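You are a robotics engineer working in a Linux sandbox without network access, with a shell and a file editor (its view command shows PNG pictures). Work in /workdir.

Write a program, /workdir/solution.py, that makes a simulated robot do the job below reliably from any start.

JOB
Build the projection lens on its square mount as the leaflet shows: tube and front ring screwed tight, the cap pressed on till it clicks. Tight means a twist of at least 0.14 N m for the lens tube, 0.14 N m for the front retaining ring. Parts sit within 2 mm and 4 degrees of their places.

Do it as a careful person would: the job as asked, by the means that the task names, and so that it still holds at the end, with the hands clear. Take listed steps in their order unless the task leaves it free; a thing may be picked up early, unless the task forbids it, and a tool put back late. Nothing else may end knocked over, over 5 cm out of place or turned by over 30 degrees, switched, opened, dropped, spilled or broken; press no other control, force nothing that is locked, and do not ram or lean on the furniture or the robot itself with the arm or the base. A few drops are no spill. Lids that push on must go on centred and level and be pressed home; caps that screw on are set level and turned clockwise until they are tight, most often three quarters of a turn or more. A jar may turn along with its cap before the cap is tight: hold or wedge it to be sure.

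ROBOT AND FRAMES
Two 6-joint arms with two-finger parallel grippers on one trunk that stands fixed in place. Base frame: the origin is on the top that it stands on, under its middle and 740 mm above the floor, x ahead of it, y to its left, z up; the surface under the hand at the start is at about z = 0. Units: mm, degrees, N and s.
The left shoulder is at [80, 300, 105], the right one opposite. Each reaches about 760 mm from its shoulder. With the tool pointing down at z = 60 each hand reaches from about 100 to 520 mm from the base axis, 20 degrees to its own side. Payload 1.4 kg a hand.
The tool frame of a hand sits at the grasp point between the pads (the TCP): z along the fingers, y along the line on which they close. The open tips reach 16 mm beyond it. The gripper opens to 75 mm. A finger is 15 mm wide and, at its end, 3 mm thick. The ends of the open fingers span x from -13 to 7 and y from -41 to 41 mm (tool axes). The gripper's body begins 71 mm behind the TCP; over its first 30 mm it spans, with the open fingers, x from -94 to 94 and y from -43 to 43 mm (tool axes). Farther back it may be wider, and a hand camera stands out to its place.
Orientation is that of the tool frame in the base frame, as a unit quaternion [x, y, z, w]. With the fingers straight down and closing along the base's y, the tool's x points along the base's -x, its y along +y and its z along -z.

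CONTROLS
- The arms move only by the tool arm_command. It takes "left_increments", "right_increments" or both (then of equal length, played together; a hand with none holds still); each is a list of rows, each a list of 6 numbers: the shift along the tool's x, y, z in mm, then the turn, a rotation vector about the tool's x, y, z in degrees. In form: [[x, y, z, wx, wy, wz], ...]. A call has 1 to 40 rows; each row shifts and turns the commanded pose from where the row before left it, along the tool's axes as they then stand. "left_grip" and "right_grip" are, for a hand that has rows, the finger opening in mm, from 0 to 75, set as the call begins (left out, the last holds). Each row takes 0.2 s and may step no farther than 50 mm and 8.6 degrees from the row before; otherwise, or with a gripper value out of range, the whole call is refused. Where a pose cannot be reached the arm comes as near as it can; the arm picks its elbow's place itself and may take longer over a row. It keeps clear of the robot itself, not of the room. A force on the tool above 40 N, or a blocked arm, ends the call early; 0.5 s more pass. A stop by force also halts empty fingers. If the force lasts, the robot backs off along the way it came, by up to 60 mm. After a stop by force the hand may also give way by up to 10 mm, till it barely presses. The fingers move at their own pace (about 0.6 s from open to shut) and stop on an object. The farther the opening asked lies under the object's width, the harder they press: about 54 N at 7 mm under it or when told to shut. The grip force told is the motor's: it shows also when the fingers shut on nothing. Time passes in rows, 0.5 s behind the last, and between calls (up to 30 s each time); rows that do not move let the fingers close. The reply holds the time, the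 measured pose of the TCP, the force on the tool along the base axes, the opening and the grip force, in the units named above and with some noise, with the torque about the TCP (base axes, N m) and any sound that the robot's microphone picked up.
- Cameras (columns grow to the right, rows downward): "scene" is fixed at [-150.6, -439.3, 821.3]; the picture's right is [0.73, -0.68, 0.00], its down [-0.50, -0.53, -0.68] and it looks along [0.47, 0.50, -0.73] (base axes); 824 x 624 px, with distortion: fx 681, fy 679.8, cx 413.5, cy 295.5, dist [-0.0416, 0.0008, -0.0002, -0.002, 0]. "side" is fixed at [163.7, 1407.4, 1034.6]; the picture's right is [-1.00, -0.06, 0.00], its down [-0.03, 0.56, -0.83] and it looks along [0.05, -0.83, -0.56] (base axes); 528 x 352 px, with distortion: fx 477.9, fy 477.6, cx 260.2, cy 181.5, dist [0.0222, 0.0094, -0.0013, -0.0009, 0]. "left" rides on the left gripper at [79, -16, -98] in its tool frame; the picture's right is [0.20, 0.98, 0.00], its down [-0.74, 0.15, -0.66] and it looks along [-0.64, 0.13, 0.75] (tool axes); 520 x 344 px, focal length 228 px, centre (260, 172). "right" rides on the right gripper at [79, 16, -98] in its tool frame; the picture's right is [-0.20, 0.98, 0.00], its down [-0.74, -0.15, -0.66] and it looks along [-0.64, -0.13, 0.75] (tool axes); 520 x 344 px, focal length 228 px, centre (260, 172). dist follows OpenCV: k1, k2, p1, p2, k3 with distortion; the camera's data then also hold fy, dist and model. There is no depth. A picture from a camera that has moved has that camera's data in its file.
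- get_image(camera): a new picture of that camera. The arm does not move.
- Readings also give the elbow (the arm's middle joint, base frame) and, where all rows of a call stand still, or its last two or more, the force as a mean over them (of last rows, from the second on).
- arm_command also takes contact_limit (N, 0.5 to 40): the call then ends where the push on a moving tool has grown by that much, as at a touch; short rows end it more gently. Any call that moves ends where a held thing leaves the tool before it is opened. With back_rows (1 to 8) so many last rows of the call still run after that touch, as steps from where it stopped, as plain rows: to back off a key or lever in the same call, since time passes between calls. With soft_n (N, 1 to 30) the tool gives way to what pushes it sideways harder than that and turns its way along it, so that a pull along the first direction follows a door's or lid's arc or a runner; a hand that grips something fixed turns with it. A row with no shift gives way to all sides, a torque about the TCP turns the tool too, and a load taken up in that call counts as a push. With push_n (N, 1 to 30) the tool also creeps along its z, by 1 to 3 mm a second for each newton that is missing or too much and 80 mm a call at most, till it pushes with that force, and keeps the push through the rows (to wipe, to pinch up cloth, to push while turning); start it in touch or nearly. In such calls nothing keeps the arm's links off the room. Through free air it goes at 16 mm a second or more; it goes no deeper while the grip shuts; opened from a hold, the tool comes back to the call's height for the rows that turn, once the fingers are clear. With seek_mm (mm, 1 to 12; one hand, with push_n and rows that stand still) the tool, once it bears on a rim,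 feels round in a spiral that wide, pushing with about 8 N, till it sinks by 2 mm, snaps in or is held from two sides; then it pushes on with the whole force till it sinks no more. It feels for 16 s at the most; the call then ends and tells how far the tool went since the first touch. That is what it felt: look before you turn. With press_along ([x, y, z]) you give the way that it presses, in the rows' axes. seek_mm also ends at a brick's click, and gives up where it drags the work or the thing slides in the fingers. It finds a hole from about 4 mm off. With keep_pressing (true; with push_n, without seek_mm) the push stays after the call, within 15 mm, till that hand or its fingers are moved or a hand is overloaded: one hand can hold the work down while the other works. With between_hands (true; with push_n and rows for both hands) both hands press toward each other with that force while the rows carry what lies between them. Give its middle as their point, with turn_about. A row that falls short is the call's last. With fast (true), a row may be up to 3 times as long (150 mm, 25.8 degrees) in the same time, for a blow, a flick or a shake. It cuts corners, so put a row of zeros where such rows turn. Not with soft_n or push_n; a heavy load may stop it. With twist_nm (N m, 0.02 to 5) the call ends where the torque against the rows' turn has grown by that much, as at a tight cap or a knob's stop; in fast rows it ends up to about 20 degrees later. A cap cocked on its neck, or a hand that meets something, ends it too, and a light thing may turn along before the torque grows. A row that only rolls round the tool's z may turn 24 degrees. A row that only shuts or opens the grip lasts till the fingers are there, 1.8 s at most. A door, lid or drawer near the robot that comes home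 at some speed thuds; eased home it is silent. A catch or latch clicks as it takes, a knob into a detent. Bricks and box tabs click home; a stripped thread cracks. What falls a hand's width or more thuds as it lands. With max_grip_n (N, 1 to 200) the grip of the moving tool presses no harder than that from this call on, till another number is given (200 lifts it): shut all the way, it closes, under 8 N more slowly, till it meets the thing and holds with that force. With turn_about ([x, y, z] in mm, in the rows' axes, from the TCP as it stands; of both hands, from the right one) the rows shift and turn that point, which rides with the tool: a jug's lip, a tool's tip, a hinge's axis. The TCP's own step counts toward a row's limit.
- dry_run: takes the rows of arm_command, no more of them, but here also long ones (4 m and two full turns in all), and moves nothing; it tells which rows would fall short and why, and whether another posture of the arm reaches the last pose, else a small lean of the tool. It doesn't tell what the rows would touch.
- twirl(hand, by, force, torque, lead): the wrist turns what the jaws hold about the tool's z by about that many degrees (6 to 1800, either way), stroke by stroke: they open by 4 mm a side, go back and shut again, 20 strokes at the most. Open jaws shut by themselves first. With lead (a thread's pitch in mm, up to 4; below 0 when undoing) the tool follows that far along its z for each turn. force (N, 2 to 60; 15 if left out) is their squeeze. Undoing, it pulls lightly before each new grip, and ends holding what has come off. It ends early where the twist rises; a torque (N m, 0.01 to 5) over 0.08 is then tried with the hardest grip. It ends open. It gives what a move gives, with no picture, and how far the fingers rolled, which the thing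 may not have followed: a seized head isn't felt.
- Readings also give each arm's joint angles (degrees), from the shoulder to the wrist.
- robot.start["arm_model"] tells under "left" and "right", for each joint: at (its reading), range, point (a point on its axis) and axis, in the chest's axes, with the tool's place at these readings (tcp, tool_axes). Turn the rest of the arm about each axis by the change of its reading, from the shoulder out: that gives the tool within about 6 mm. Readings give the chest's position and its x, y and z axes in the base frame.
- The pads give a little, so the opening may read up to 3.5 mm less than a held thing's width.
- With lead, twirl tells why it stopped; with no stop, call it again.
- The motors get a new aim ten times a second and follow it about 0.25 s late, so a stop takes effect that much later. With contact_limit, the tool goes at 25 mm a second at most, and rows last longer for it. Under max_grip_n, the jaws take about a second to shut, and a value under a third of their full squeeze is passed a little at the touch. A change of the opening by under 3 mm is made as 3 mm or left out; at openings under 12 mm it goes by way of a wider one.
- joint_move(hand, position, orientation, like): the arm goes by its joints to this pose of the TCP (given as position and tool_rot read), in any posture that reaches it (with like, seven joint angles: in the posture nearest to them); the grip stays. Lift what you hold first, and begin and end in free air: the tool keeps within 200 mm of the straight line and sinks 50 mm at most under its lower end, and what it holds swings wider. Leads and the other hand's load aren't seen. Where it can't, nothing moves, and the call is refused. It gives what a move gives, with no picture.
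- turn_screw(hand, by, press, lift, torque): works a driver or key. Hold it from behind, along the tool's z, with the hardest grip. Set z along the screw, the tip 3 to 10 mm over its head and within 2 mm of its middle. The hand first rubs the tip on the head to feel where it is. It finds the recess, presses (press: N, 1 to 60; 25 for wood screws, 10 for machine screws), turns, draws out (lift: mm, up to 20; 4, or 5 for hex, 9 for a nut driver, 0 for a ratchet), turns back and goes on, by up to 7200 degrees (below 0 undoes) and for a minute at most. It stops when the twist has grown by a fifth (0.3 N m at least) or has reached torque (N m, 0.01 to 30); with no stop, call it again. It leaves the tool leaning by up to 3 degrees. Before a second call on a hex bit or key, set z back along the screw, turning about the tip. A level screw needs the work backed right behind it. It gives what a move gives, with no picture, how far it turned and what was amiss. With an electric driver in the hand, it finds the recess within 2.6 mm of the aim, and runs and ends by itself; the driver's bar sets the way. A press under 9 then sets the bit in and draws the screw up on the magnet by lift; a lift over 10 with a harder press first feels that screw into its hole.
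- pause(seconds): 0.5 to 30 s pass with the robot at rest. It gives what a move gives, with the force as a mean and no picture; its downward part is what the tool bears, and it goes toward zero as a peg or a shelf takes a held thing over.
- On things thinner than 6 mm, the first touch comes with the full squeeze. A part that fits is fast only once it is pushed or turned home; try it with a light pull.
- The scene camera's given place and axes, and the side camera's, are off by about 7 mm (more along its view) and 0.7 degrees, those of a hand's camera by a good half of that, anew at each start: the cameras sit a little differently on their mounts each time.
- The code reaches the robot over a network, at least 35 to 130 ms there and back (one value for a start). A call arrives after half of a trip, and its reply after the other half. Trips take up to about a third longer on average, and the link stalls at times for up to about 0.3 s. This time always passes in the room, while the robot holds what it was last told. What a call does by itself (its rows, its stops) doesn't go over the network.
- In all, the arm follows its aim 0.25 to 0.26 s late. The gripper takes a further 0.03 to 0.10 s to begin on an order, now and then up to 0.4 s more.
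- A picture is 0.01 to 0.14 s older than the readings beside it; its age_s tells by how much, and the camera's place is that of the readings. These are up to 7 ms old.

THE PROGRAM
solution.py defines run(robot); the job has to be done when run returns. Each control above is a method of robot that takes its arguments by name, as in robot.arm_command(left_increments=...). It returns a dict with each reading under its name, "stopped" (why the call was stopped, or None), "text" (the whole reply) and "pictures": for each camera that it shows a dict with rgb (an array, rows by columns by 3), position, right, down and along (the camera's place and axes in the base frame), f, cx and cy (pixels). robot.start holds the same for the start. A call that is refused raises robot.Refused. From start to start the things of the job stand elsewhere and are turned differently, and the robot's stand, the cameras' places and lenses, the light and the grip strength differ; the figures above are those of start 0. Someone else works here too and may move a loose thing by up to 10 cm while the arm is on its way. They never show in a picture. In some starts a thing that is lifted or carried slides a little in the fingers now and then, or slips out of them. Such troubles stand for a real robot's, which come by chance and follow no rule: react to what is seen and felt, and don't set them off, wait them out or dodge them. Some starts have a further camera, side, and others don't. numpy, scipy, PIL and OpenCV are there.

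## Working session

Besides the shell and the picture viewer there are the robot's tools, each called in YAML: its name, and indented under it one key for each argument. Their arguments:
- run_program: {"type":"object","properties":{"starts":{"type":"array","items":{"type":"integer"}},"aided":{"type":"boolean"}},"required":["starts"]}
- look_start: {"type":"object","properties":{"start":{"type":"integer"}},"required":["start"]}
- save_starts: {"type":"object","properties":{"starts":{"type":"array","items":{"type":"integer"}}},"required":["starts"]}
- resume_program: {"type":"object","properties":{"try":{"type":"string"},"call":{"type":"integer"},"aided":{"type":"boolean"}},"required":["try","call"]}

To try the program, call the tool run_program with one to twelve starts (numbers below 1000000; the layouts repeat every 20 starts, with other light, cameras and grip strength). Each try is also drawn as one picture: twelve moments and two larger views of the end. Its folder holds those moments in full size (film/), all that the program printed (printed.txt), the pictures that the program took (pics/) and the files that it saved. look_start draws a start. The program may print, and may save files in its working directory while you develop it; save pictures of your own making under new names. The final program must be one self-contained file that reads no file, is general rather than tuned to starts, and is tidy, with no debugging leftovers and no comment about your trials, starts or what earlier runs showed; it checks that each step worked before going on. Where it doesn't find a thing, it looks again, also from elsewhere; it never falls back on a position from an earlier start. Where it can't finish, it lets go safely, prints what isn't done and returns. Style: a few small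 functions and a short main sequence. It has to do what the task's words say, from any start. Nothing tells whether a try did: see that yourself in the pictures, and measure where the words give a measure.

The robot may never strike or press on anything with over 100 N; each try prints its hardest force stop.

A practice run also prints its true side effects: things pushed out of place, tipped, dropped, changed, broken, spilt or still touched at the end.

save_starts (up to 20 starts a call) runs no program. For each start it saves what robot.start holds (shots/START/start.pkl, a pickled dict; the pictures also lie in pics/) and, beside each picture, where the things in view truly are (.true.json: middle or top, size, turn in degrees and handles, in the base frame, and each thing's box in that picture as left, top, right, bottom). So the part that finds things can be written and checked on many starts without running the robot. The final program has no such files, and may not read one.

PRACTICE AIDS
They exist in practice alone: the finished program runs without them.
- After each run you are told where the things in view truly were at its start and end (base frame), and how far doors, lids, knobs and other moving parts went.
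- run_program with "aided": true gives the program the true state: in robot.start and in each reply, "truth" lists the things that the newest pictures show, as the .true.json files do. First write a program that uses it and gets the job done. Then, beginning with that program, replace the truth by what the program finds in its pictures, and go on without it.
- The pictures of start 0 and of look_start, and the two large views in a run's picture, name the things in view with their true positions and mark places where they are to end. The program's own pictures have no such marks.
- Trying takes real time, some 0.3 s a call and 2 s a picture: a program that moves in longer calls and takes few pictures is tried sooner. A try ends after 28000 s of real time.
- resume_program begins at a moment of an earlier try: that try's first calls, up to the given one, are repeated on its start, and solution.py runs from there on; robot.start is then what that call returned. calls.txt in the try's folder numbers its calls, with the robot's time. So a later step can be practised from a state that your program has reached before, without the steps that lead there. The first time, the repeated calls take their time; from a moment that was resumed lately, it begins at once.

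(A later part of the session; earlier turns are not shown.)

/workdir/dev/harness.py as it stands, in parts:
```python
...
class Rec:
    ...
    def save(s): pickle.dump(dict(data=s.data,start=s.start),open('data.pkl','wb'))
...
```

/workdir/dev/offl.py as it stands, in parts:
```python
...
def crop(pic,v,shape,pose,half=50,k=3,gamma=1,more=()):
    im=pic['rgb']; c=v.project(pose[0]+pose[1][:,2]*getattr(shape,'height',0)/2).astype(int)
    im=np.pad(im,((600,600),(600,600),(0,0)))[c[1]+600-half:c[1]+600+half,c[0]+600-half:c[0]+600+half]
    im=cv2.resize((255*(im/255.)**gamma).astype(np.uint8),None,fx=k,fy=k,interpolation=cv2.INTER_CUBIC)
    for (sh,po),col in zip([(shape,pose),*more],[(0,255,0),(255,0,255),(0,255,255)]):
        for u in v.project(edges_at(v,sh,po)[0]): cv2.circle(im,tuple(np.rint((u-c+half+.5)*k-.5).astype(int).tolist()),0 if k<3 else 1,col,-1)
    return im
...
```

run_program:
  starts: [4215,7316,12917,25018,33119,48220,51321,66422,70523,89624,123405,654306]

```text
start 4215: the program ran to its end; ended at 1221 s after 582 calls; force stops 0; side effects: none; picture: runs/040_start4215/film.png
truly, at the start (base frame, mm): blue lens cell middle [260.0, 103.0, 8.0], turned -29.0 degrees; spacer ring middle [398.0, -182.0, 8.0], turned -89.0 degrees; gold lens cell middle [395.0, -89.0, 9.0], turned 95.0 degrees; aperture stop middle [396.0, -29.0, 7.0], turned -116.0 degrees; red lens cell middle [152.0, 98.0, 7.0], turned -25.0 degrees; ribbed grip ring middle [268.0, 287.0, 13.0], turned -95.0 degrees; lens tube middle [415.0, -279.0, 23.0], turned -162.0 degrees; front retaining ring middle [194.0, -79.0, 10.0], turned -86.0 degrees; orange dust cap middle [343.0, 198.0, 6.0], turned -122.0 degrees; dust blower middle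 [665.0, -310.0, 66.0], turned -90.0 degrees; square lens mount middle [330.0, 40.0, 16.0], turned -90.0 degrees; sealed lens paper pack middle [660.0, 430.0, 23.0], turned -85.0 degrees; lens leaflet middle [618.0, 6.0, 133.0], turned -92.0 degrees
truly, at the end (base frame, mm): blue lens cell middle [330.0, 40.0, 27.0], turned -26.0 degrees; spacer ring middle [330.0, 40.0, 38.0], turned -89.0 degrees; gold lens cell middle [330.0, 40.0, 50.0], turned 94.0 degrees; aperture stop middle [330.0, 40.0, 61.0], turned -99.0 degrees; red lens cell middle [330.0, 40.0, 71.0], turned -1.0 degrees; ribbed grip ring middle [330.0, 39.0, 42.0], turned 169.0 degrees; lens tube middle [330.0, 40.0, 47.0], turned 56.0 degrees; front retaining ring middle [330.0, 40.0, 82.0], turned -59.0 degrees; orange dust cap middle [330.0, 40.0, 91.0], turned -55.0 degrees; square lens mount middle [330.0, 40.0, 16.0], turned -91.0 degrees; sealed lens paper pack middle [660.0, 430.0, 23.0], turned -85.0 degrees; dust blower middle [665.0, -310.0, 66.0], turned -90.0 degrees
The lens is built: tube and front ring are tight, and the cap has clicked.

start 7316: the program ran to its end; ended at 1168 s after 584 calls; force stops 0; side effects: none; picture: runs/040_start7316/film.png
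truly, at the start (base frame, mm): blue lens cell middle [124.0, -99.0, 8.0], turned -20.0 degrees; spacer ring middle [272.0, -165.0, 8.0], turned -88.0 degrees; gold lens cell middle [224.0, 345.0, 9.0], turned -94.0 degrees; aperture stop middle [332.0, -453.0, 7.0], turned -50.0 degrees; red lens cell middle [225.0, 127.0, 7.0], turned 85.0 degrees; ribbed grip ring middle [182.0, 213.0, 13.0], turned -54.0 degrees; lens tube middle [254.0, -338.0, 23.0], turned 82.0 degrees; front retaining ring middle [164.0, -218.0, 10.0], turned -127.0 degrees; orange dust cap middle [348.0, 6.0, 6.0], turned -132.0 degrees; sealed lens paper pack middle [560.0, 330.0, 23.0], turned -85.0 degrees; lens leaflet middle [525.0, -148.0, 133.0], turned -96.0 degrees; dust blower middle [565.0, -410.0, 66.0], turned -90.0 degrees; square lens mount middle [230.0, -60.0, 16.0], turned -90.0 degrees
truly, at the end (base frame, mm): blue lens cell middle [230.0, -60.0, 27.0], turned -34.0 degrees; spacer ring middle [230.0, -60.0, 38.0], turned -49.0 degrees; gold lens cell middle [230.0, -60.0, 50.0], turned 172.0 degrees; aperture stop middle [230.0, -60.0, 61.0], turned 124.0 degrees; red lens cell middle [230.0, -59.0, 71.0], turned 114.0 degrees; ribbed grip ring middle [230.0, -60.0, 42.0], turned -27.0 degrees; lens tube middle [230.0, -60.0, 47.0], turned -73.0 degrees; front retaining ring middle [230.0, -60.0, 82.0], turned -94.0 degrees; orange dust cap middle [230.0, -60.0, 91.0], turned 158.0 degrees; square lens mount middle [230.0, -60.0, 16.0], turned -91.0 degrees; sealed lens paper pack middle [560.0, 330.0, 23.0], turned -85.0 degrees; lens leaflet middle [525.0, -148.0, 133.0], turned -96.0 degrees; dust blower middle [565.0, -410.0, 66.0], turned -90.0 degrees
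Trying again, since the hand is pushed aside.
The lens is built: tube and front ring are tight, and the cap has clicked.

start 12917: the program ran to its end; ended at 1045 s after 526 calls; force stops 0; side effects: none; picture: runs/040_start12917/film.png
truly, at the start (base frame, mm): blue lens cell middle [246.0, 170.0, 8.0], turned -28.0 degrees; spacer ring middle [421.0, -179.0, 8.0], turned -57.0 degrees; gold lens cell middle [315.0, 38.0, 9.0], turned 138.0 degrees; aperture stop middle [375.0, -389.0, 7.0], turned -120.0 degrees; red lens cell middle [159.0, -25.0, 7.0], turned 87.0 degrees; ribbed grip ring middle [379.0, 308.0, 13.0], turned -105.0 degrees; lens tube middle [236.0, -268.0, 32.0], turned -91.0 degrees; front retaining ring middle [306.0, -136.0, 10.0], turned -115.0 degrees; orange dust cap middle [416.0, 70.0, 6.0], turned 99.0 degrees; square lens mount middle [330.0, -60.0, 16.0], turned -90.0 degrees; sealed lens paper pack middle [660.0, 330.0, 23.0], turned -85.0 degrees; dust blower middle [665.0, -410.0, 66.0], turned -90.0 degrees; lens leaflet middle [611.0, -47.0, 133.0], turned -96.0 degrees
truly, at the end (base frame, mm): blue lens cell middle [329.0, -60.0, 27.0], turned -68.0 degrees; spacer ring middle [329.0, -59.0, 38.0], turned -126.0 degrees; gold lens cell middle [330.0, -60.0, 50.0], turned 124.0 degrees; aperture stop middle [330.0, -60.0, 61.0], turned -63.0 degrees; red lens cell middle [330.0, -60.0, 71.0], turned 53.0 degrees; ribbed grip ring middle [329.0, -59.0, 42.0], turned 141.0 degrees; lens tube middle [330.0, -60.0, 47.0], turned -62.0 degrees; front retaining ring middle [330.0, -60.0, 82.0], turned -2.0 degrees; orange dust cap middle [330.0, -60.0, 91.0], turned 80.0 degrees; square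 lens mount middle [330.0, -60.0, 16.0], turned -90.0 degrees; dust blower middle [665.0, -410.0, 66.0], turned -90.0 degrees; sealed lens paper pack middle [660.0, 330.0, 23.0], turned -85.0 degrees
The lens is built: tube and front ring are tight, and the cap has clicked.

start 25018: the program ran to its end; ended at 1188 s after 587 calls; force stops 0; side effects: none; picture: runs/040_start25018/film.png
truly, at the start (base frame, mm): blue lens cell middle [162.0, 196.0, 8.0], turned 110.0 degrees; spacer ring middle [321.0, -101.0, 8.0], turned 172.0 degrees; gold lens cell middle [250.0, 66.0, 9.0], turned -160.0 degrees; aperture stop middle [294.0, -218.0, 7.0], turned -152.0 degrees; red lens cell middle [345.0, 1.0, 7.0], turned -93.0 degrees; ribbed grip ring middle [352.0, 368.0, 13.0], turned 141.0 degrees; lens tube middle [320.0, -301.0, 23.0], turned -106.0 degrees; front retaining ring middle [212.0, -99.0, 10.0], turned -126.0 degrees; orange dust cap middle [257.0, 217.0, 6.0], turned 59.0 degrees; dust blower middle [615.0, -360.0, 66.0], turned -90.0 degrees; sealed lens paper pack middle [610.0, 380.0, 23.0], turned -85.0 degrees; lens leaflet middle [561.0, -11.0, 133.0], turned -80.0 degrees; square lens mount middle [280.0, -10.0, 16.0], turned -90.0 degrees
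truly, at the end (base frame, mm): blue lens cell middle [280.0, -10.0, 27.0], turned -171.0 degrees; spacer ring middle [280.0, -10.0, 38.0], turned 158.0 degrees; gold lens cell middle [280.0, -10.0, 50.0], turned -179.0 degrees; aperture stop middle [280.0, -10.0, 61.0], turned -143.0 degrees; red lens cell middle [280.0, -10.0, 71.0], turned -38.0 degrees; ribbed grip ring middle [280.0, -10.0, 42.0], turned -45.0 degrees; lens tube middle [280.0, -10.0, 47.0], turned 65.0 degrees; front retaining ring middle [280.0, -10.0, 82.0], turned -127.0 degrees; orange dust cap middle [280.0, -10.0, 91.0], turned 46.0 degrees; square lens mount middle [280.0, -10.0, 16.0], turned -91.0 degrees; dust blower middle [615.0, -360.0, 66.0], turned -90.0 degrees; sealed lens paper pack middle [610.0, 380.0, 23.0], turned -85.0 degrees; lens leaflet middle [561.0, -11.0, 133.0], turned -80.0 degrees
The lens is built: tube and front ring are tight, and the cap has clicked.

start 33119: the program ran to its end; ended at 984 s after 494 calls; force stops 0; side effects: none; picture: runs/040_start33119/film.png
truly, at the start (base frame, mm): blue lens cell middle [145.0, -182.0, 8.0], turned -10.0 degrees; spacer ring middle [265.0, -262.0, 8.0], turned -128.0 degrees; gold lens cell middle [92.0, 60.0, 9.0], turned 138.0 degrees; aperture stop middle [366.0, -131.0, 7.0], turned -108.0 degrees; red lens cell middle [338.0, -284.0, 7.0], turned 95.0 degrees; ribbed grip ring middle [233.0, 95.0, 13.0], turned 168.0 degrees; lens tube middle [293.0, -460.0, 32.0], turned -115.0 degrees; front retaining ring middle [183.0, -243.0, 10.0], turned -92.0 degrees; orange dust cap middle [394.0, -43.0, 6.0], turned 48.0 degrees; square lens mount middle [280.0, -160.0, 16.0],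 turned -90.0 degrees; lens leaflet middle [573.0, -158.0, 133.0], turned -95.0 degrees; sealed lens paper pack middle [610.0, 230.0, 23.0], turned -85.0 degrees; dust blower middle [615.0, -510.0, 66.0], turned -90.0 degrees; rework bin middle [610.0, 620.0, 38.0], turned -90.0 degrees
truly, at the end (base frame, mm): blue lens cell middle [280.0, -160.0, 27.0], turned -20.0 degrees; spacer ring middle [280.0, -160.0, 38.0], turned -109.0 degrees; gold lens cell middle [280.0, -160.0, 50.0], turned 53.0 degrees; aperture stop middle [280.0, -160.0, 61.0], turned 160.0 degrees; red lens cell middle [280.0, -160.0, 71.0], turned 121.0 degrees; ribbed grip ring middle [280.0, -160.0, 42.0], turned 141.0 degrees; lens tube middle [280.0, -160.0, 47.0], turned -49.0 degrees; front retaining ring middle [280.0, -160.0, 82.0], turned -35.0 degrees; orange dust cap middle [280.0, -160.0, 91.0], turned -32.0 degrees; square lens mount middle [280.0, -160.0, 16.0], turned -91.0 degrees; lens leaflet middle [573.0, -158.0, 133.0], turned -95.0 degrees; sealed lens paper pack middle [610.0, 230.0, 23.0], turned -85.0 degrees; dust blower middle [615.0, -510.0, 66.0], turned -90.0 degrees
The lens is built: tube and front ring are tight, and the cap has clicked.

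start 48220: the program ran to its end; ended at 1252 s after 582 calls; force stops 0; side effects: none; picture: runs/040_start48220/film.png
truly, at the start (base frame, mm): blue lens cell middle [406.0, 75.0, 8.0], turned -148.0 degrees; spacer ring middle [382.0, -163.0, 8.0], turned -123.0 degrees; gold lens cell middle [208.0, 210.0, 9.0], turned -142.0 degrees; aperture stop middle [314.0, -61.0, 7.0], turned 142.0 degrees; red lens cell middle [251.0, 42.0, 7.0], turned -166.0 degrees; ribbed grip ring middle [210.0, 370.0, 13.0], turned 163.0 degrees; lens tube middle [393.0, -332.0, 23.0], turned 89.0 degrees; front retaining ring middle [380.0, -57.0, 10.0], turned -85.0 degrees; orange dust cap middle [392.0, 311.0, 6.0], turned 161.0 degrees; square lens mount middle [330.0, 40.0, 16.0], turned -90.0 degrees; dust blower middle [665.0, -310.0, 66.0], turned -90.0 degrees; sealed lens paper pack middle [660.0, 430.0, 23.0], turned -85.0 degrees; lens leaflet middle [627.0, 60.0, 133.0], turned -97.0 degrees
truly, at the end (base frame, mm): blue lens cell middle [330.0, 40.0, 27.0], turned 169.0 degrees; spacer ring middle [330.0, 40.0, 38.0], turned -41.0 degrees; gold lens cell middle [329.0, 40.0, 50.0], turned -157.0 degrees; aperture stop middle [329.0, 40.0, 61.0], turned 113.0 degrees; red lens cell middle [329.0, 40.0, 71.0], turned -66.0 degrees; ribbed grip ring middle [330.0, 41.0, 42.0], turned 123.0 degrees; lens tube middle [330.0, 40.0, 47.0], turned 77.0 degrees; front retaining ring middle [330.0, 40.0, 82.0], turned -112.0 degrees; orange dust cap middle [330.0, 40.0, 91.0], turned 116.0 degrees; square lens mount middle [330.0, 40.0, 16.0], turned -91.0 degrees; sealed lens paper pack middle [660.0, 430.0, 23.0], turned -85.0 degrees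; dust blower middle [665.0, -310.0, 66.0], turned -90.0 degrees
The ribbed grip ring has not gone down into its place, and is set anew.
Trying again, since the fingers did not close on the ribbed grip ring.
The lens is built: tube and front ring are tight, and the cap has clicked.

start 51321: the program ran to its end; ended at 1249 s after 621 calls; force stops 0; side effects: none; picture: runs/040_start51321/film.png
truly, at the start (base frame, mm): blue lens cell middle [230.0, 81.0, 8.0], turned 81.0 degrees; spacer ring middle [414.0, -169.0, 8.0], turned -96.0 degrees; gold lens cell middle [167.0, -119.0, 9.0], turned -109.0 degrees; aperture stop middle [360.0, -36.0, 7.0], turned -2.0 degrees; red lens cell middle [201.0, -10.0, 7.0], turned 163.0 degrees; ribbed grip ring middle [393.0, 352.0, 13.0], turned 40.0 degrees; lens tube middle [238.0, -203.0, 23.0], turned -105.0 degrees; front retaining ring middle [251.0, -101.0, 10.0], turned -61.0 degrees; orange dust cap middle [293.0, 165.0, 6.0], turned -110.0 degrees; dust blower middle [665.0, -310.0, 66.0], turned -90.0 degrees; square lens mount middle [330.0, 40.0, 16.0], turned -90.0 degrees; sealed lens paper pack middle [660.0, 430.0, 23.0], turned -85.0 degrees; lens leaflet middle [610.0, 59.0, 133.0], turned -88.0 degrees
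truly, at the end (base frame, mm): blue lens cell middle [330.0, 40.0, 27.0], turned 88.0 degrees; gold lens cell middle [330.0, 40.0, 50.0], turned -96.0 degrees; aperture stop middle [330.0, 40.0, 61.0], turned 27.0 degrees; red lens cell middle [330.0, 40.0, 71.0], turned -176.0 degrees; ribbed grip ring middle [330.0, 40.0, 42.0], turned 37.0 degrees; lens tube middle [330.0, 40.0, 47.0], turned 78.0 degrees; front retaining ring middle [330.0, 40.0, 82.0], turned -42.0 degrees; orange dust cap middle [330.0, 40.0, 91.0], turned -137.0 degrees; square lens mount middle [330.0, 40.0, 16.0], turned -91.0 degrees; dust blower middle [665.0, -310.0, 66.0], turned -90.0 degrees; sealed lens paper pack middle [660.0, 430.0, 23.0], turned -85.0 degrees
The lens is built: tube and front ring are tight, and the cap has clicked.

start 66422: the program ran to its end; ended at 1162 s after 596 calls; force stops 0; side effects: none; picture: runs/040_start66422/film.png
truly, at the start (base frame, mm): blue lens cell middle [102.0, -111.0, 8.0], turned 7.0 degrees; spacer ring middle [220.0, -258.0, 8.0], turned -105.0 degrees; gold lens cell middle [198.0, 216.0, 9.0], turned 113.0 degrees; aperture stop middle [173.0, -90.0, 7.0], turned -122.0 degrees; red lens cell middle [302.0, -76.0, 7.0], turned -121.0 degrees; ribbed grip ring middle [162.0, 120.0, 13.0], turned -69.0 degrees; lens tube middle [221.0, -494.0, 23.0], turned 138.0 degrees; front retaining ring middle [173.0, -345.0, 10.0], turned -117.0 degrees; orange dust cap middle [297.0, 23.0, 6.0], turned -108.0 degrees; sealed lens paper pack middle [560.0, 230.0, 23.0], turned -85.0 degrees; lens leaflet middle [496.0, -87.0, 133.0], turned -86.0 degrees; square lens mount middle [230.0, -160.0, 16.0],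 turned -90.0 degrees; dust blower middle [565.0, -510.0, 66.0], turned -90.0 degrees; rework bin middle [560.0, 620.0, 38.0], turned -90.0 degrees
truly, at the end (base frame, mm): blue lens cell middle [230.0, -160.0, 27.0], turned -21.0 degrees; spacer ring middle [230.0, -160.0, 38.0], turned -111.0 degrees; gold lens cell middle [230.0, -160.0, 50.0], turned 44.0 degrees; aperture stop middle [230.0, -160.0, 61.0], turned -178.0 degrees; red lens cell middle [230.0, -160.0, 71.0], turned -172.0 degrees; ribbed grip ring middle [229.0, -160.0, 42.0], turned -80.0 degrees; lens tube middle [230.0, -160.0, 47.0], turned -80.0 degrees; front retaining ring middle [230.0, -160.0, 82.0], turned -39.0 degrees; orange dust cap middle [230.0, -160.0, 91.0], turned -154.0 degrees; square lens mount middle [230.0, -160.0, 16.0], turned -91.0 degrees; lens leaflet middle [496.0, -87.0, 133.0], turned -86.0 degrees; sealed lens paper pack middle [560.0, 230.0, 23.0], turned -85.0 degrees; dust blower middle [565.0, -510.0, 66.0], turned -90.0 degrees; rework bin middle [560.0, 620.0, 38.0], turned -90.0 degrees
The lens is built: tube and front ring are tight, and the cap has clicked.

start 70523: the program ran to its end; ended at 1086 s after 657 calls; force stops 0; side effects: none; picture: runs/040_start70523/film.png
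truly, at the start (base frame, mm): blue lens cell middle [166.0, -73.0, 8.0], turned -117.0 degrees; spacer ring middle [322.0, -402.0, 8.0], turned 7.0 degrees; gold lens cell middle [398.0, -67.0, 9.0], turned -15.0 degrees; aperture stop middle [290.0, -310.0, 7.0], turned 173.0 degrees; red lens cell middle [401.0, 214.0, 7.0], turned 29.0 degrees; ribbed grip ring middle [261.0, 65.0, 13.0], turned -60.0 degrees; lens tube middle [314.0, -520.0, 23.0], turned 91.0 degrees; front retaining ring middle [143.0, -340.0, 10.0], turned -91.0 degrees; orange dust cap middle [328.0, -42.0, 6.0], turned -78.0 degrees; lens leaflet middle [572.0, -190.0, 133.0], turned -89.0 degrees; square lens mount middle [280.0, -160.0, 16.0], turned -90.0 degrees; sealed lens paper pack middle [610.0, 230.0, 23.0], turned -85.0 degrees; dust blower middle [615.0, -510.0, 66.0], turned -90.0 degrees; rework bin middle [610.0, 620.0, 38.0], turned -90.0 degrees
truly, at the end (base frame, mm): blue lens cell middle [280.0, -160.0, 27.0], turned -151.0 degrees; gold lens cell middle [280.0, -160.0, 50.0], turned -91.0 degrees; aperture stop middle [280.0, -160.0, 61.0], turned -152.0 degrees; red lens cell middle [280.0, -160.0, 71.0], turned -63.0 degrees; ribbed grip ring middle [280.0, -160.0, 42.0], turned -94.0 degrees; lens tube middle [280.0, -160.0, 47.0], turned -61.0 degrees; front retaining ring middle [280.0, -160.0, 82.0], turned -85.0 degrees; orange dust cap middle [280.0, -160.0, 91.0], turned -105.0 degrees; square lens mount middle [280.0, -160.0, 16.0], turned -90.0 degrees; lens leaflet middle [572.0, -190.0, 133.0], turned -89.0 degrees; sealed lens paper pack middle [610.0, 230.0, 23.0], turned -85.0 degrees; dust blower middle [615.0, -510.0, 66.0], turned -90.0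 degrees
The lens is built: tube and front ring are tight, and the cap has clicked.

start 89624: the program ran to its end; ended at 1050 s after 561 calls; force stops 0; side effects: none; picture: runs/040_start89624/film.png
truly, at the start (base frame, mm): blue lens cell middle [327.0, 154.0, 8.0], turned -29.0 degrees; spacer ring middle [399.0, -302.0, 8.0], turned -97.0 degrees; gold lens cell middle [222.0, -341.0, 9.0], turned 151.0 degrees; aperture stop middle [380.0, -191.0, 7.0], turned 135.0 degrees; red lens cell middle [122.0, -114.0, 7.0], turned 45.0 degrees; ribbed grip ring middle [369.0, 67.0, 13.0], turned -74.0 degrees; lens tube middle [380.0, -543.0, 23.0], turned -93.0 degrees; front retaining ring middle [180.0, -426.0, 10.0], turned -117.0 degrees; orange dust cap middle [220.0, -40.0, 6.0], turned -70.0 degrees; lens leaflet middle [561.0, -288.0, 133.0], turned -99.0 degrees; square lens mount middle [280.0, -210.0, 16.0], turned -90.0 degrees; sealed lens paper pack middle [610.0, 180.0, 23.0], turned -85.0 degrees; rework bin middle [610.0, 570.0, 38.0], turned -90.0 degrees
truly, at the end (base frame, mm): blue lens cell middle [280.0, -210.0, 27.0], turned -125.0 degrees; spacer ring middle [280.0, -210.0, 38.0], turned 29.0 degrees; gold lens cell middle [280.0, -210.0, 50.0], turned -173.0 degrees; aperture stop middle [280.0, -210.0, 61.0], turned 45.0 degrees; red lens cell middle [280.0, -210.0, 71.0], turned -8.0 degrees; ribbed grip ring middle [280.0, -210.0, 42.0], turned -121.0 degrees; lens tube middle [280.0, -210.0, 47.0], turned -59.0 degrees; front retaining ring middle [280.0, -210.0, 82.0], turned -47.0 degrees; orange dust cap middle [280.0, -210.0, 91.0], turned -104.0 degrees; square lens mount middle [280.0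, -210.0, 16.0], turned -91.0 degrees; lens leaflet middle [561.0, -288.0, 133.0], turned -99.0 degrees; sealed lens paper pack middle [610.0, 180.0, 23.0], turned -85.0 degrees; dust blower middle [615.0, -560.0, 66.0], turned -90.0 degrees
The lens is built: tube and front ring are tight, and the cap has clicked.

start 123405: the program ran to its end; ended at 1194 s after 631 calls; force stops 0; side effects: none; picture: runs/040_start123405/film.png
truly, at the start (base frame, mm): blue lens cell middle [366.0, 69.0, 8.0], turned 19.0 degrees; spacer ring middle [272.0, -229.0, 8.0], turned -87.0 degrees; gold lens cell middle [403.0, -185.0, 9.0], turned -107.0 degrees; aperture stop middle [197.0, -152.0, 7.0], turned -132.0 degrees; red lens cell middle [267.0, 182.0, 7.0], turned 135.0 degrees; ribbed grip ring middle [418.0, 197.0, 13.0], turned 25.0 degrees; lens tube middle [461.0, -450.0, 23.0], turned -9.0 degrees; front retaining ring middle [255.0, -337.0, 10.0], turned -112.0 degrees; orange dust cap middle [434.0, 12.0, 6.0], turned 0.0 degrees; square lens mount middle [330.0, -110.0, 16.0], turned -90.0 degrees; sealed lens paper pack middle [660.0, 280.0, 23.0], turned -85.0 degrees; lens leaflet middle [603.0, -51.0, 133.0], turned -96.0 degrees; dust blower middle [665.0, -460.0, 66.0], turned -90.0 degrees
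truly, at the end (base frame, mm): blue lens cell middle [330.0, -110.0, 27.0], turned -2.0 degrees; spacer ring middle [330.0, -110.0, 38.0], turned -77.0 degrees; gold lens cell middle [330.0, -110.0, 50.0], turned -174.0 degrees; aperture stop middle [330.0, -110.0, 61.0], turned -129.0 degrees; red lens cell middle [330.0, -110.0, 71.0], turned 50.0 degrees; ribbed grip ring middle [329.0, -110.0, 42.0], turned 7.0 degrees; lens tube middle [330.0, -110.0, 47.0], turned -87.0 degrees; front retaining ring middle [330.0, -110.0, 82.0], turned -70.0 degrees; orange dust cap middle [330.0, -110.0, 91.0], turned -18.0 degrees; square lens mount middle [330.0, -110.0, 16.0], turned -91.0 degrees; sealed lens paper pack middle [660.0, 280.0, 23.0], turned -85.0 degrees
The lens is built: tube and front ring are tight, and the cap has clicked.

start 654306: the program ran to its end; ended at 1102 s after 579 calls; force stops 0; side effects: none; picture: runs/040_start654306/film.png
truly, at the start (base frame, mm): blue lens cell middle [269.0, 24.0, 8.0], turned 136.0 degrees; spacer ring middle [446.0, -382.0, 8.0], turned -172.0 degrees; gold lens cell middle [256.0, -44.0, 9.0], turned 84.0 degrees; aperture stop middle [413.0, -112.0, 7.0], turned 80.0 degrees; red lens cell middle [334.0, -57.0, 7.0], turned -31.0 degrees; ribbed grip ring middle [438.0, 127.0, 13.0], turned -94.0 degrees; lens tube middle [316.0, -459.0, 23.0], turned -95.0 degrees; front retaining ring middle [442.0, -241.0, 10.0], turned -79.0 degrees; orange dust cap middle [465.0, 2.0, 6.0], turned -74.0 degrees; square lens mount middle [330.0, -160.0, 16.0], turned -90.0 degrees; lens leaflet middle [624.0, -113.0, 133.0], turned -88.0 degrees; sealed lens paper pack middle [660.0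, 230.0, 23.0], turned -85.0 degrees; dust blower middle [665.0, -510.0, 66.0], turned -90.0 degrees; rework bin middle [660.0, 620.0, 38.0], turned -90.0 degrees
truly, at the end (base frame, mm): blue lens cell middle [330.0, -160.0, 27.0], turned 93.0 degrees; spacer ring middle [330.0, -160.0, 38.0], turned -35.0 degrees; gold lens cell middle [330.0, -160.0, 50.0], turned 48.0 degrees; aperture stop middle [329.0, -160.0, 61.0], turned -20.0 degrees; red lens cell middle [329.0, -160.0, 71.0], turned -57.0 degrees; ribbed grip ring middle [330.0, -160.0, 42.0], turned -81.0 degrees; lens tube middle [330.0, -160.0, 47.0], turned -151.0 degrees; front retaining ring middle [330.0, -160.0, 82.0], turned 40.0 degrees; orange dust cap middle [330.0, -160.0, 91.0], turned -98.0 degrees; square lens mount middle [330.0, -160.0, 16.0], turned -91.0 degrees; lens leaflet middle [624.0, -113.0, 133.0], turned -88.0 degrees
The lens is built: tube and front ring are tight, and the cap has clicked.
```

```bash
cd /workdir && python3 - <<'E'
from PIL import Image, ImageDraw
import glob
ds=sorted(glob.glob('runs/040_*'))
o=Image.new('RGB',(4*400,3*320))
for i,d in enumerate(ds):
    im=Image.open(sorted(glob.glob(d+'/film/*.png'))[-1]).convert('RGB').crop((150,40,500,320)).resize((400,320),Image.LANCZOS)
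    ImageDraw.Draw(im).text((5,5),d[9:],fill=(255,255,0)); o.paste(im,(i%4*400,i//4*320))
o.save('/tmp/ends.png')
E
grep -n -e get_image runs/040_start7316/calls.txt | awk '{printf "%s(%s) ", $1,$2}' | sed 's/[0-9]*://g' | cut -c1-1500; echo; ls runs/040_start7316/pics | grep png | tr '\n' ' '
```

```text
3(4.5) 5(11.8) 6(12.2) 8(16.2) 10(18.1) 12(21.1) 14(23.4) 17(33.8) 19(35.3) 21(37.0) 23(38.9) 25(40.6) 27(42.5) 29(45.6) 31(49.3) 33(54.0) 35(55.8) 37(58.7) 39(60.8) 41(64.5) 43(68.0) 45(71.5) 47(75.1) 49(78.9) 51(83.0) 53(87.8) 55(93.7) 57(97.5) 59(100.8) 61(104.3) 63(108.0) 65(111.8) 68(124.9) 70(128.6) 72(132.4) 74(136.2) 76(139.7) 78(143.7) 80(148.6) 86(168.6) 98(194.5) 100(199.9) 112(210.5) 117(223.2) 129(249.2) 132(259.5) 144(269.9) 151(286.7) 174(330.9) 186(352.9) 188(358.3) 200(368.5) 204(382.2) 215(409.4) 217(414.8) 230(426.2) 234(435.2) 245(457.1) 247(462.5) 259(473.2) 265(482.0) 301(532.2) 305(544.2) 309(552.6) 321(579.1) 323(585.8) 354(613.5) 410(786.7) 416(807.6) 428(833.6) 430(839.1) 447(854.8) 453(868.5) 464(888.8) 466(894.4) 478(905.2) 533(1080.0) 537(1089.2) 550(1115.8) 552(1121.3) 566(1133.5) 579(1161.2) 

000_left.png 000_right.png 000_scene.png 000_side.png 003_scene.png 006_left.png 007_left.png 009_left.png 012_left.png 014_left.png 017_left.png 021_right.png 023_right.png 025_right.png 028_right.png 030_right.png 032_right.png 035_right.png 037_right.png 040_right.png 042_right.png 044_right.png 047_right.png 049_right.png 052_right.png 054_right.png 057_right.png 059_right.png 062_right.png 064_right.png 067_right.png 069_right.png 072_right.png 074_right.png 077_right.png 079_right.png 084_left.png 086_left.png 089_left.png 091_left.png 094_left.png 096_left.png 099_left.png 107_right.png 121_right.png 124_right.png 137_right.png 143_right.png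 157_right.png 160_right.png 173_right.png 181_left.png 207_right.png 220_right.png 222_right.png 235_right.png 240_right.png 252_right.png 254_right.png 268_right.png 272_right.png 284_right.png 286_right.png 299_right.png 305_right.png 343_right.png 347_right.png 351_right.png 364_right.png 366_right.png 398_right.png 459_right.png 465_right.png 478_right.png 480_right.png 497_right.png 504_right.png 515_right.png 517_right.png 529_right.png 588_right.png 592_right.png 605_right.png 607_right.png 622_right.png 635_right.png 
```

View /tmp/ends.png

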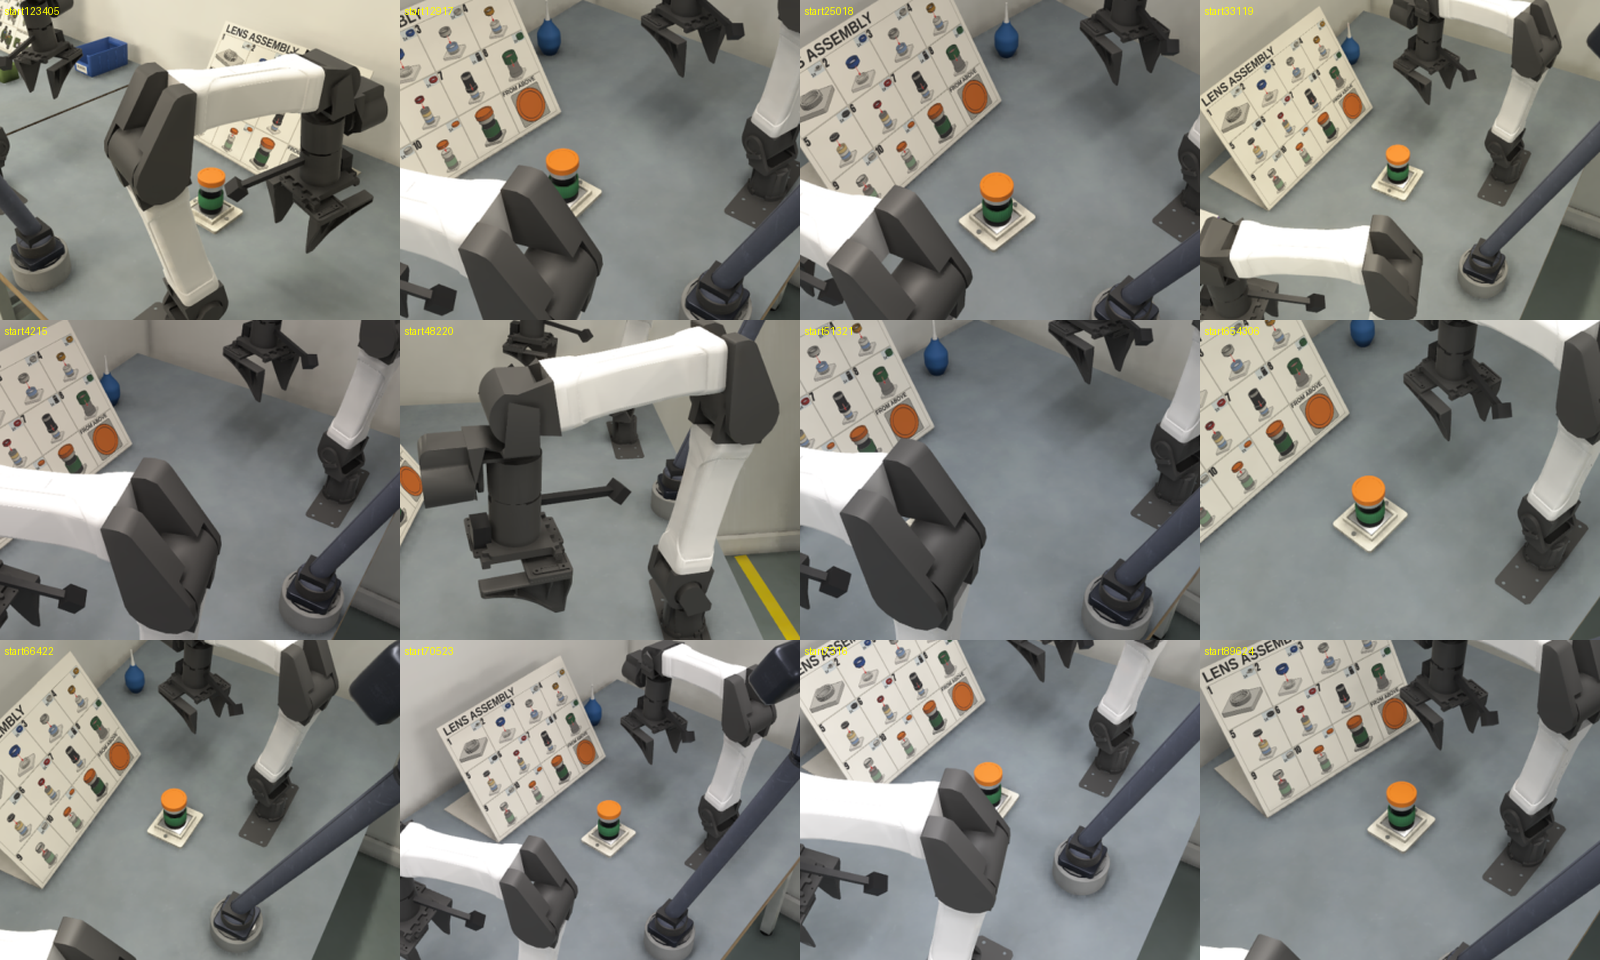

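```bash
cd /workdir && python3 - <<'E'
from PIL import Image, ImageDraw
import glob
fs=[sorted(glob.glob(f'runs/040_start{s}/pics/*.png'))[-1] for s in (4215,48220,51321)]+[f'runs/040_start7316/pics/{n}_right.png' for n in (305,343,347)]
o=Image.new('RGB',(3*520,2*344))
for i,f in enumerate(fs):
    im=Image.open(f).convert('RGB').resize((520,344)); ImageDraw.Draw(im).text((5,5),f[9:],fill=(255,255,0)); o.paste(im,(i%3*520,i//3*344))
o.save('/tmp/ends.png')
E
sed -n 263,306p runs/040_start7316/calls.txt | awk '{printf "%s:%s:%s ", $1,$2,substr($4,1,3)}'; cmp final.py solution.py && echo same
```

```text
263:476.9:arm 264:481.9:arm 265:482.0:get 266:483.9:dry 267:488.9:arm 268:489.7:arm 269:490.5:arm 270:491.3:arm 271:492.1:arm 272:492.9:arm 273:494.5:arm 274:495.5:arm 275:501.2:arm 276:502.0:arm 277:502.8:arm 278:503.6:arm 279:504.6:arm 280:505.6:arm 281:505.8:dry 282:505.9:dry 283:506.0:dry 284:506.1:dry 285:506.2:dry 286:506.3:dry 287:510.6:arm 288:515.6:arm 289:516.4:arm 290:517.2:arm 291:518.0:arm 292:518.8:arm 293:519.6:arm 294:520.4:arm 295:521.4:arm 296:523.4:arm 297:524.4:arm 298:527.9:arm 299:528.7:arm 300:532.1:arm 301:532.2:get 302:532.4:dry 303:539.1:arm 304:544.1:arm 305:544.2:get 306:546.3:dry same
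```

View /tmp/ends.png

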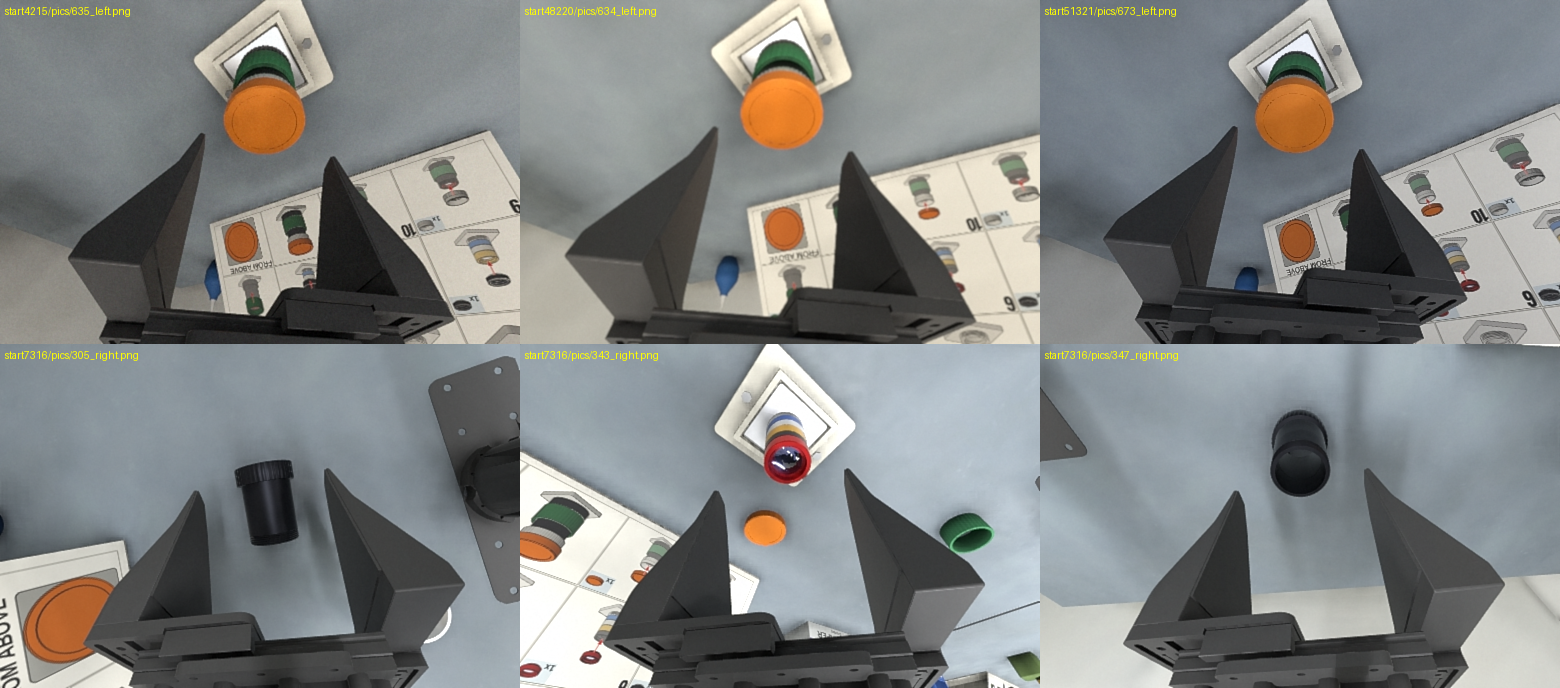

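```bash
cd /workdir && cp final.py dev/final_040.py && cat > solution.py <<'E'
def run(robot):
    print(robot.start["text"])
    robot.get_image(camera="side")
E
```

```text
(no output)
```

resume_program:
  try: "040_start7316"
  call: 276

```text
start 7316: the program ran to its end; ended at 502 s after 1 calls; force stops 0; side effects: ls tube is still touched; picture: runs/041_start7316/film.png
truly, at the start (base frame, mm): blue lens cell middle [124.0, -99.0, 8.0], turned -20.0 degrees; spacer ring middle [272.0, -165.0, 8.0], turned -88.0 degrees; gold lens cell middle [224.0, 345.0, 9.0], turned -94.0 degrees; aperture stop middle [332.0, -453.0, 7.0], turned -50.0 degrees; red lens cell middle [225.0, 127.0, 7.0], turned 85.0 degrees; ribbed grip ring middle [182.0, 213.0, 13.0], turned -54.0 degrees; lens tube middle [254.0, -338.0, 23.0], turned 82.0 degrees; front retaining ring middle [164.0, -218.0, 10.0], turned -127.0 degrees; orange dust cap middle [348.0, 6.0, 6.0], turned -132.0 degrees; sealed lens paper pack middle [560.0, 330.0, 23.0], turned -85.0 degrees; lens leaflet middle [525.0, -148.0, 133.0], turned -96.0 degrees; dust blower middle [565.0, -410.0, 66.0], turned -90.0 degrees; square lens mount middle [230.0, -60.0, 16.0], turned -90.0 degrees
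truly, at the end (base frame, mm): blue lens cell middle [230.0, -60.0, 27.0], turned -35.0 degrees; spacer ring middle [230.0, -59.0, 38.0], turned -50.0 degrees; gold lens cell middle [230.0, -60.0, 50.0], turned 170.0 degrees; aperture stop middle [230.0, -60.0, 61.0], turned 122.0 degrees; red lens cell middle [230.0, -60.0, 71.0], turned 114.0 degrees; ribbed grip ring middle [182.0, 213.0, 13.0], turned -54.0 degrees; lens tube middle [260.0, -379.0, 77.0], turned 159.0 degrees; front retaining ring middle [164.0, -218.0, 10.0], turned -127.0 degrees; orange dust cap middle [348.0, 6.0, 6.0], turned -132.0 degrees; dust blower middle [565.0, -410.0, 66.0], turned -90.0 degrees; square lens mount middle [230.0, -60.0, 16.0], turned -90.0 degrees; sealed lens paper pack middle [560.0, 330.0, 23.0], turned -85.0 degrees; lens leaflet middle [525.0, -148.0, 133.0], turned -96.0 degrees
t: 502.0
left_position: [251.8, 361.7, 165.9]
left_tool_rot: [-0.137, 0.99, -0.004, 0.043]
left_force: [0.1, -0.2, -0.9]
left_torque: [0.03, 0.01, 0.03]
left_width: 55.2
left_grasp_force: 0.0
left_joint angles: [-18.3, -9.4, 0.0, 103.2, 81.4, 88.7, -2.5]
left_elbow: [37.8, 293.2, 365.0]
right_position: [256.1, -379.8, 88.1]
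right_tool_rot: [0.058, 0.944, -0.2, 0.256]
right_force: [2.0, 1.3, -0.4]
right_torque: [-0.01, 0.07, 0.05]
right_width: 41.3
right_grasp_force: 32.6
right_joint angles: [-4.4, -35.4, 0.0, 142.8, 40.7, 111.8, -3.7]
right_elbow: [-72.0, -290.1, 320.0]
right hand out of reach, approached as far as the arm can: row 1 (row 1: the arm would meet the robot's body; short by 6.0 mm and 6.0 degrees)
right joints allow a turn about the tool's z of: [130.0, -130.0]
chest position: [0.0, -0.0, 104.9]
chest axes: [[1.0, 0.0, 0.0], [0.0, 1.0, 0.0], [0.0, 0.0, 1.0]]
```

```bash
cd /workdir && cp dev/final_040.py solution.py && cmp final.py solution.py && echo restored && ls runs | tail -1 && ls runs/041*/pics
```

```text
restored
041_start7316
319_side.json
319_side.png
```

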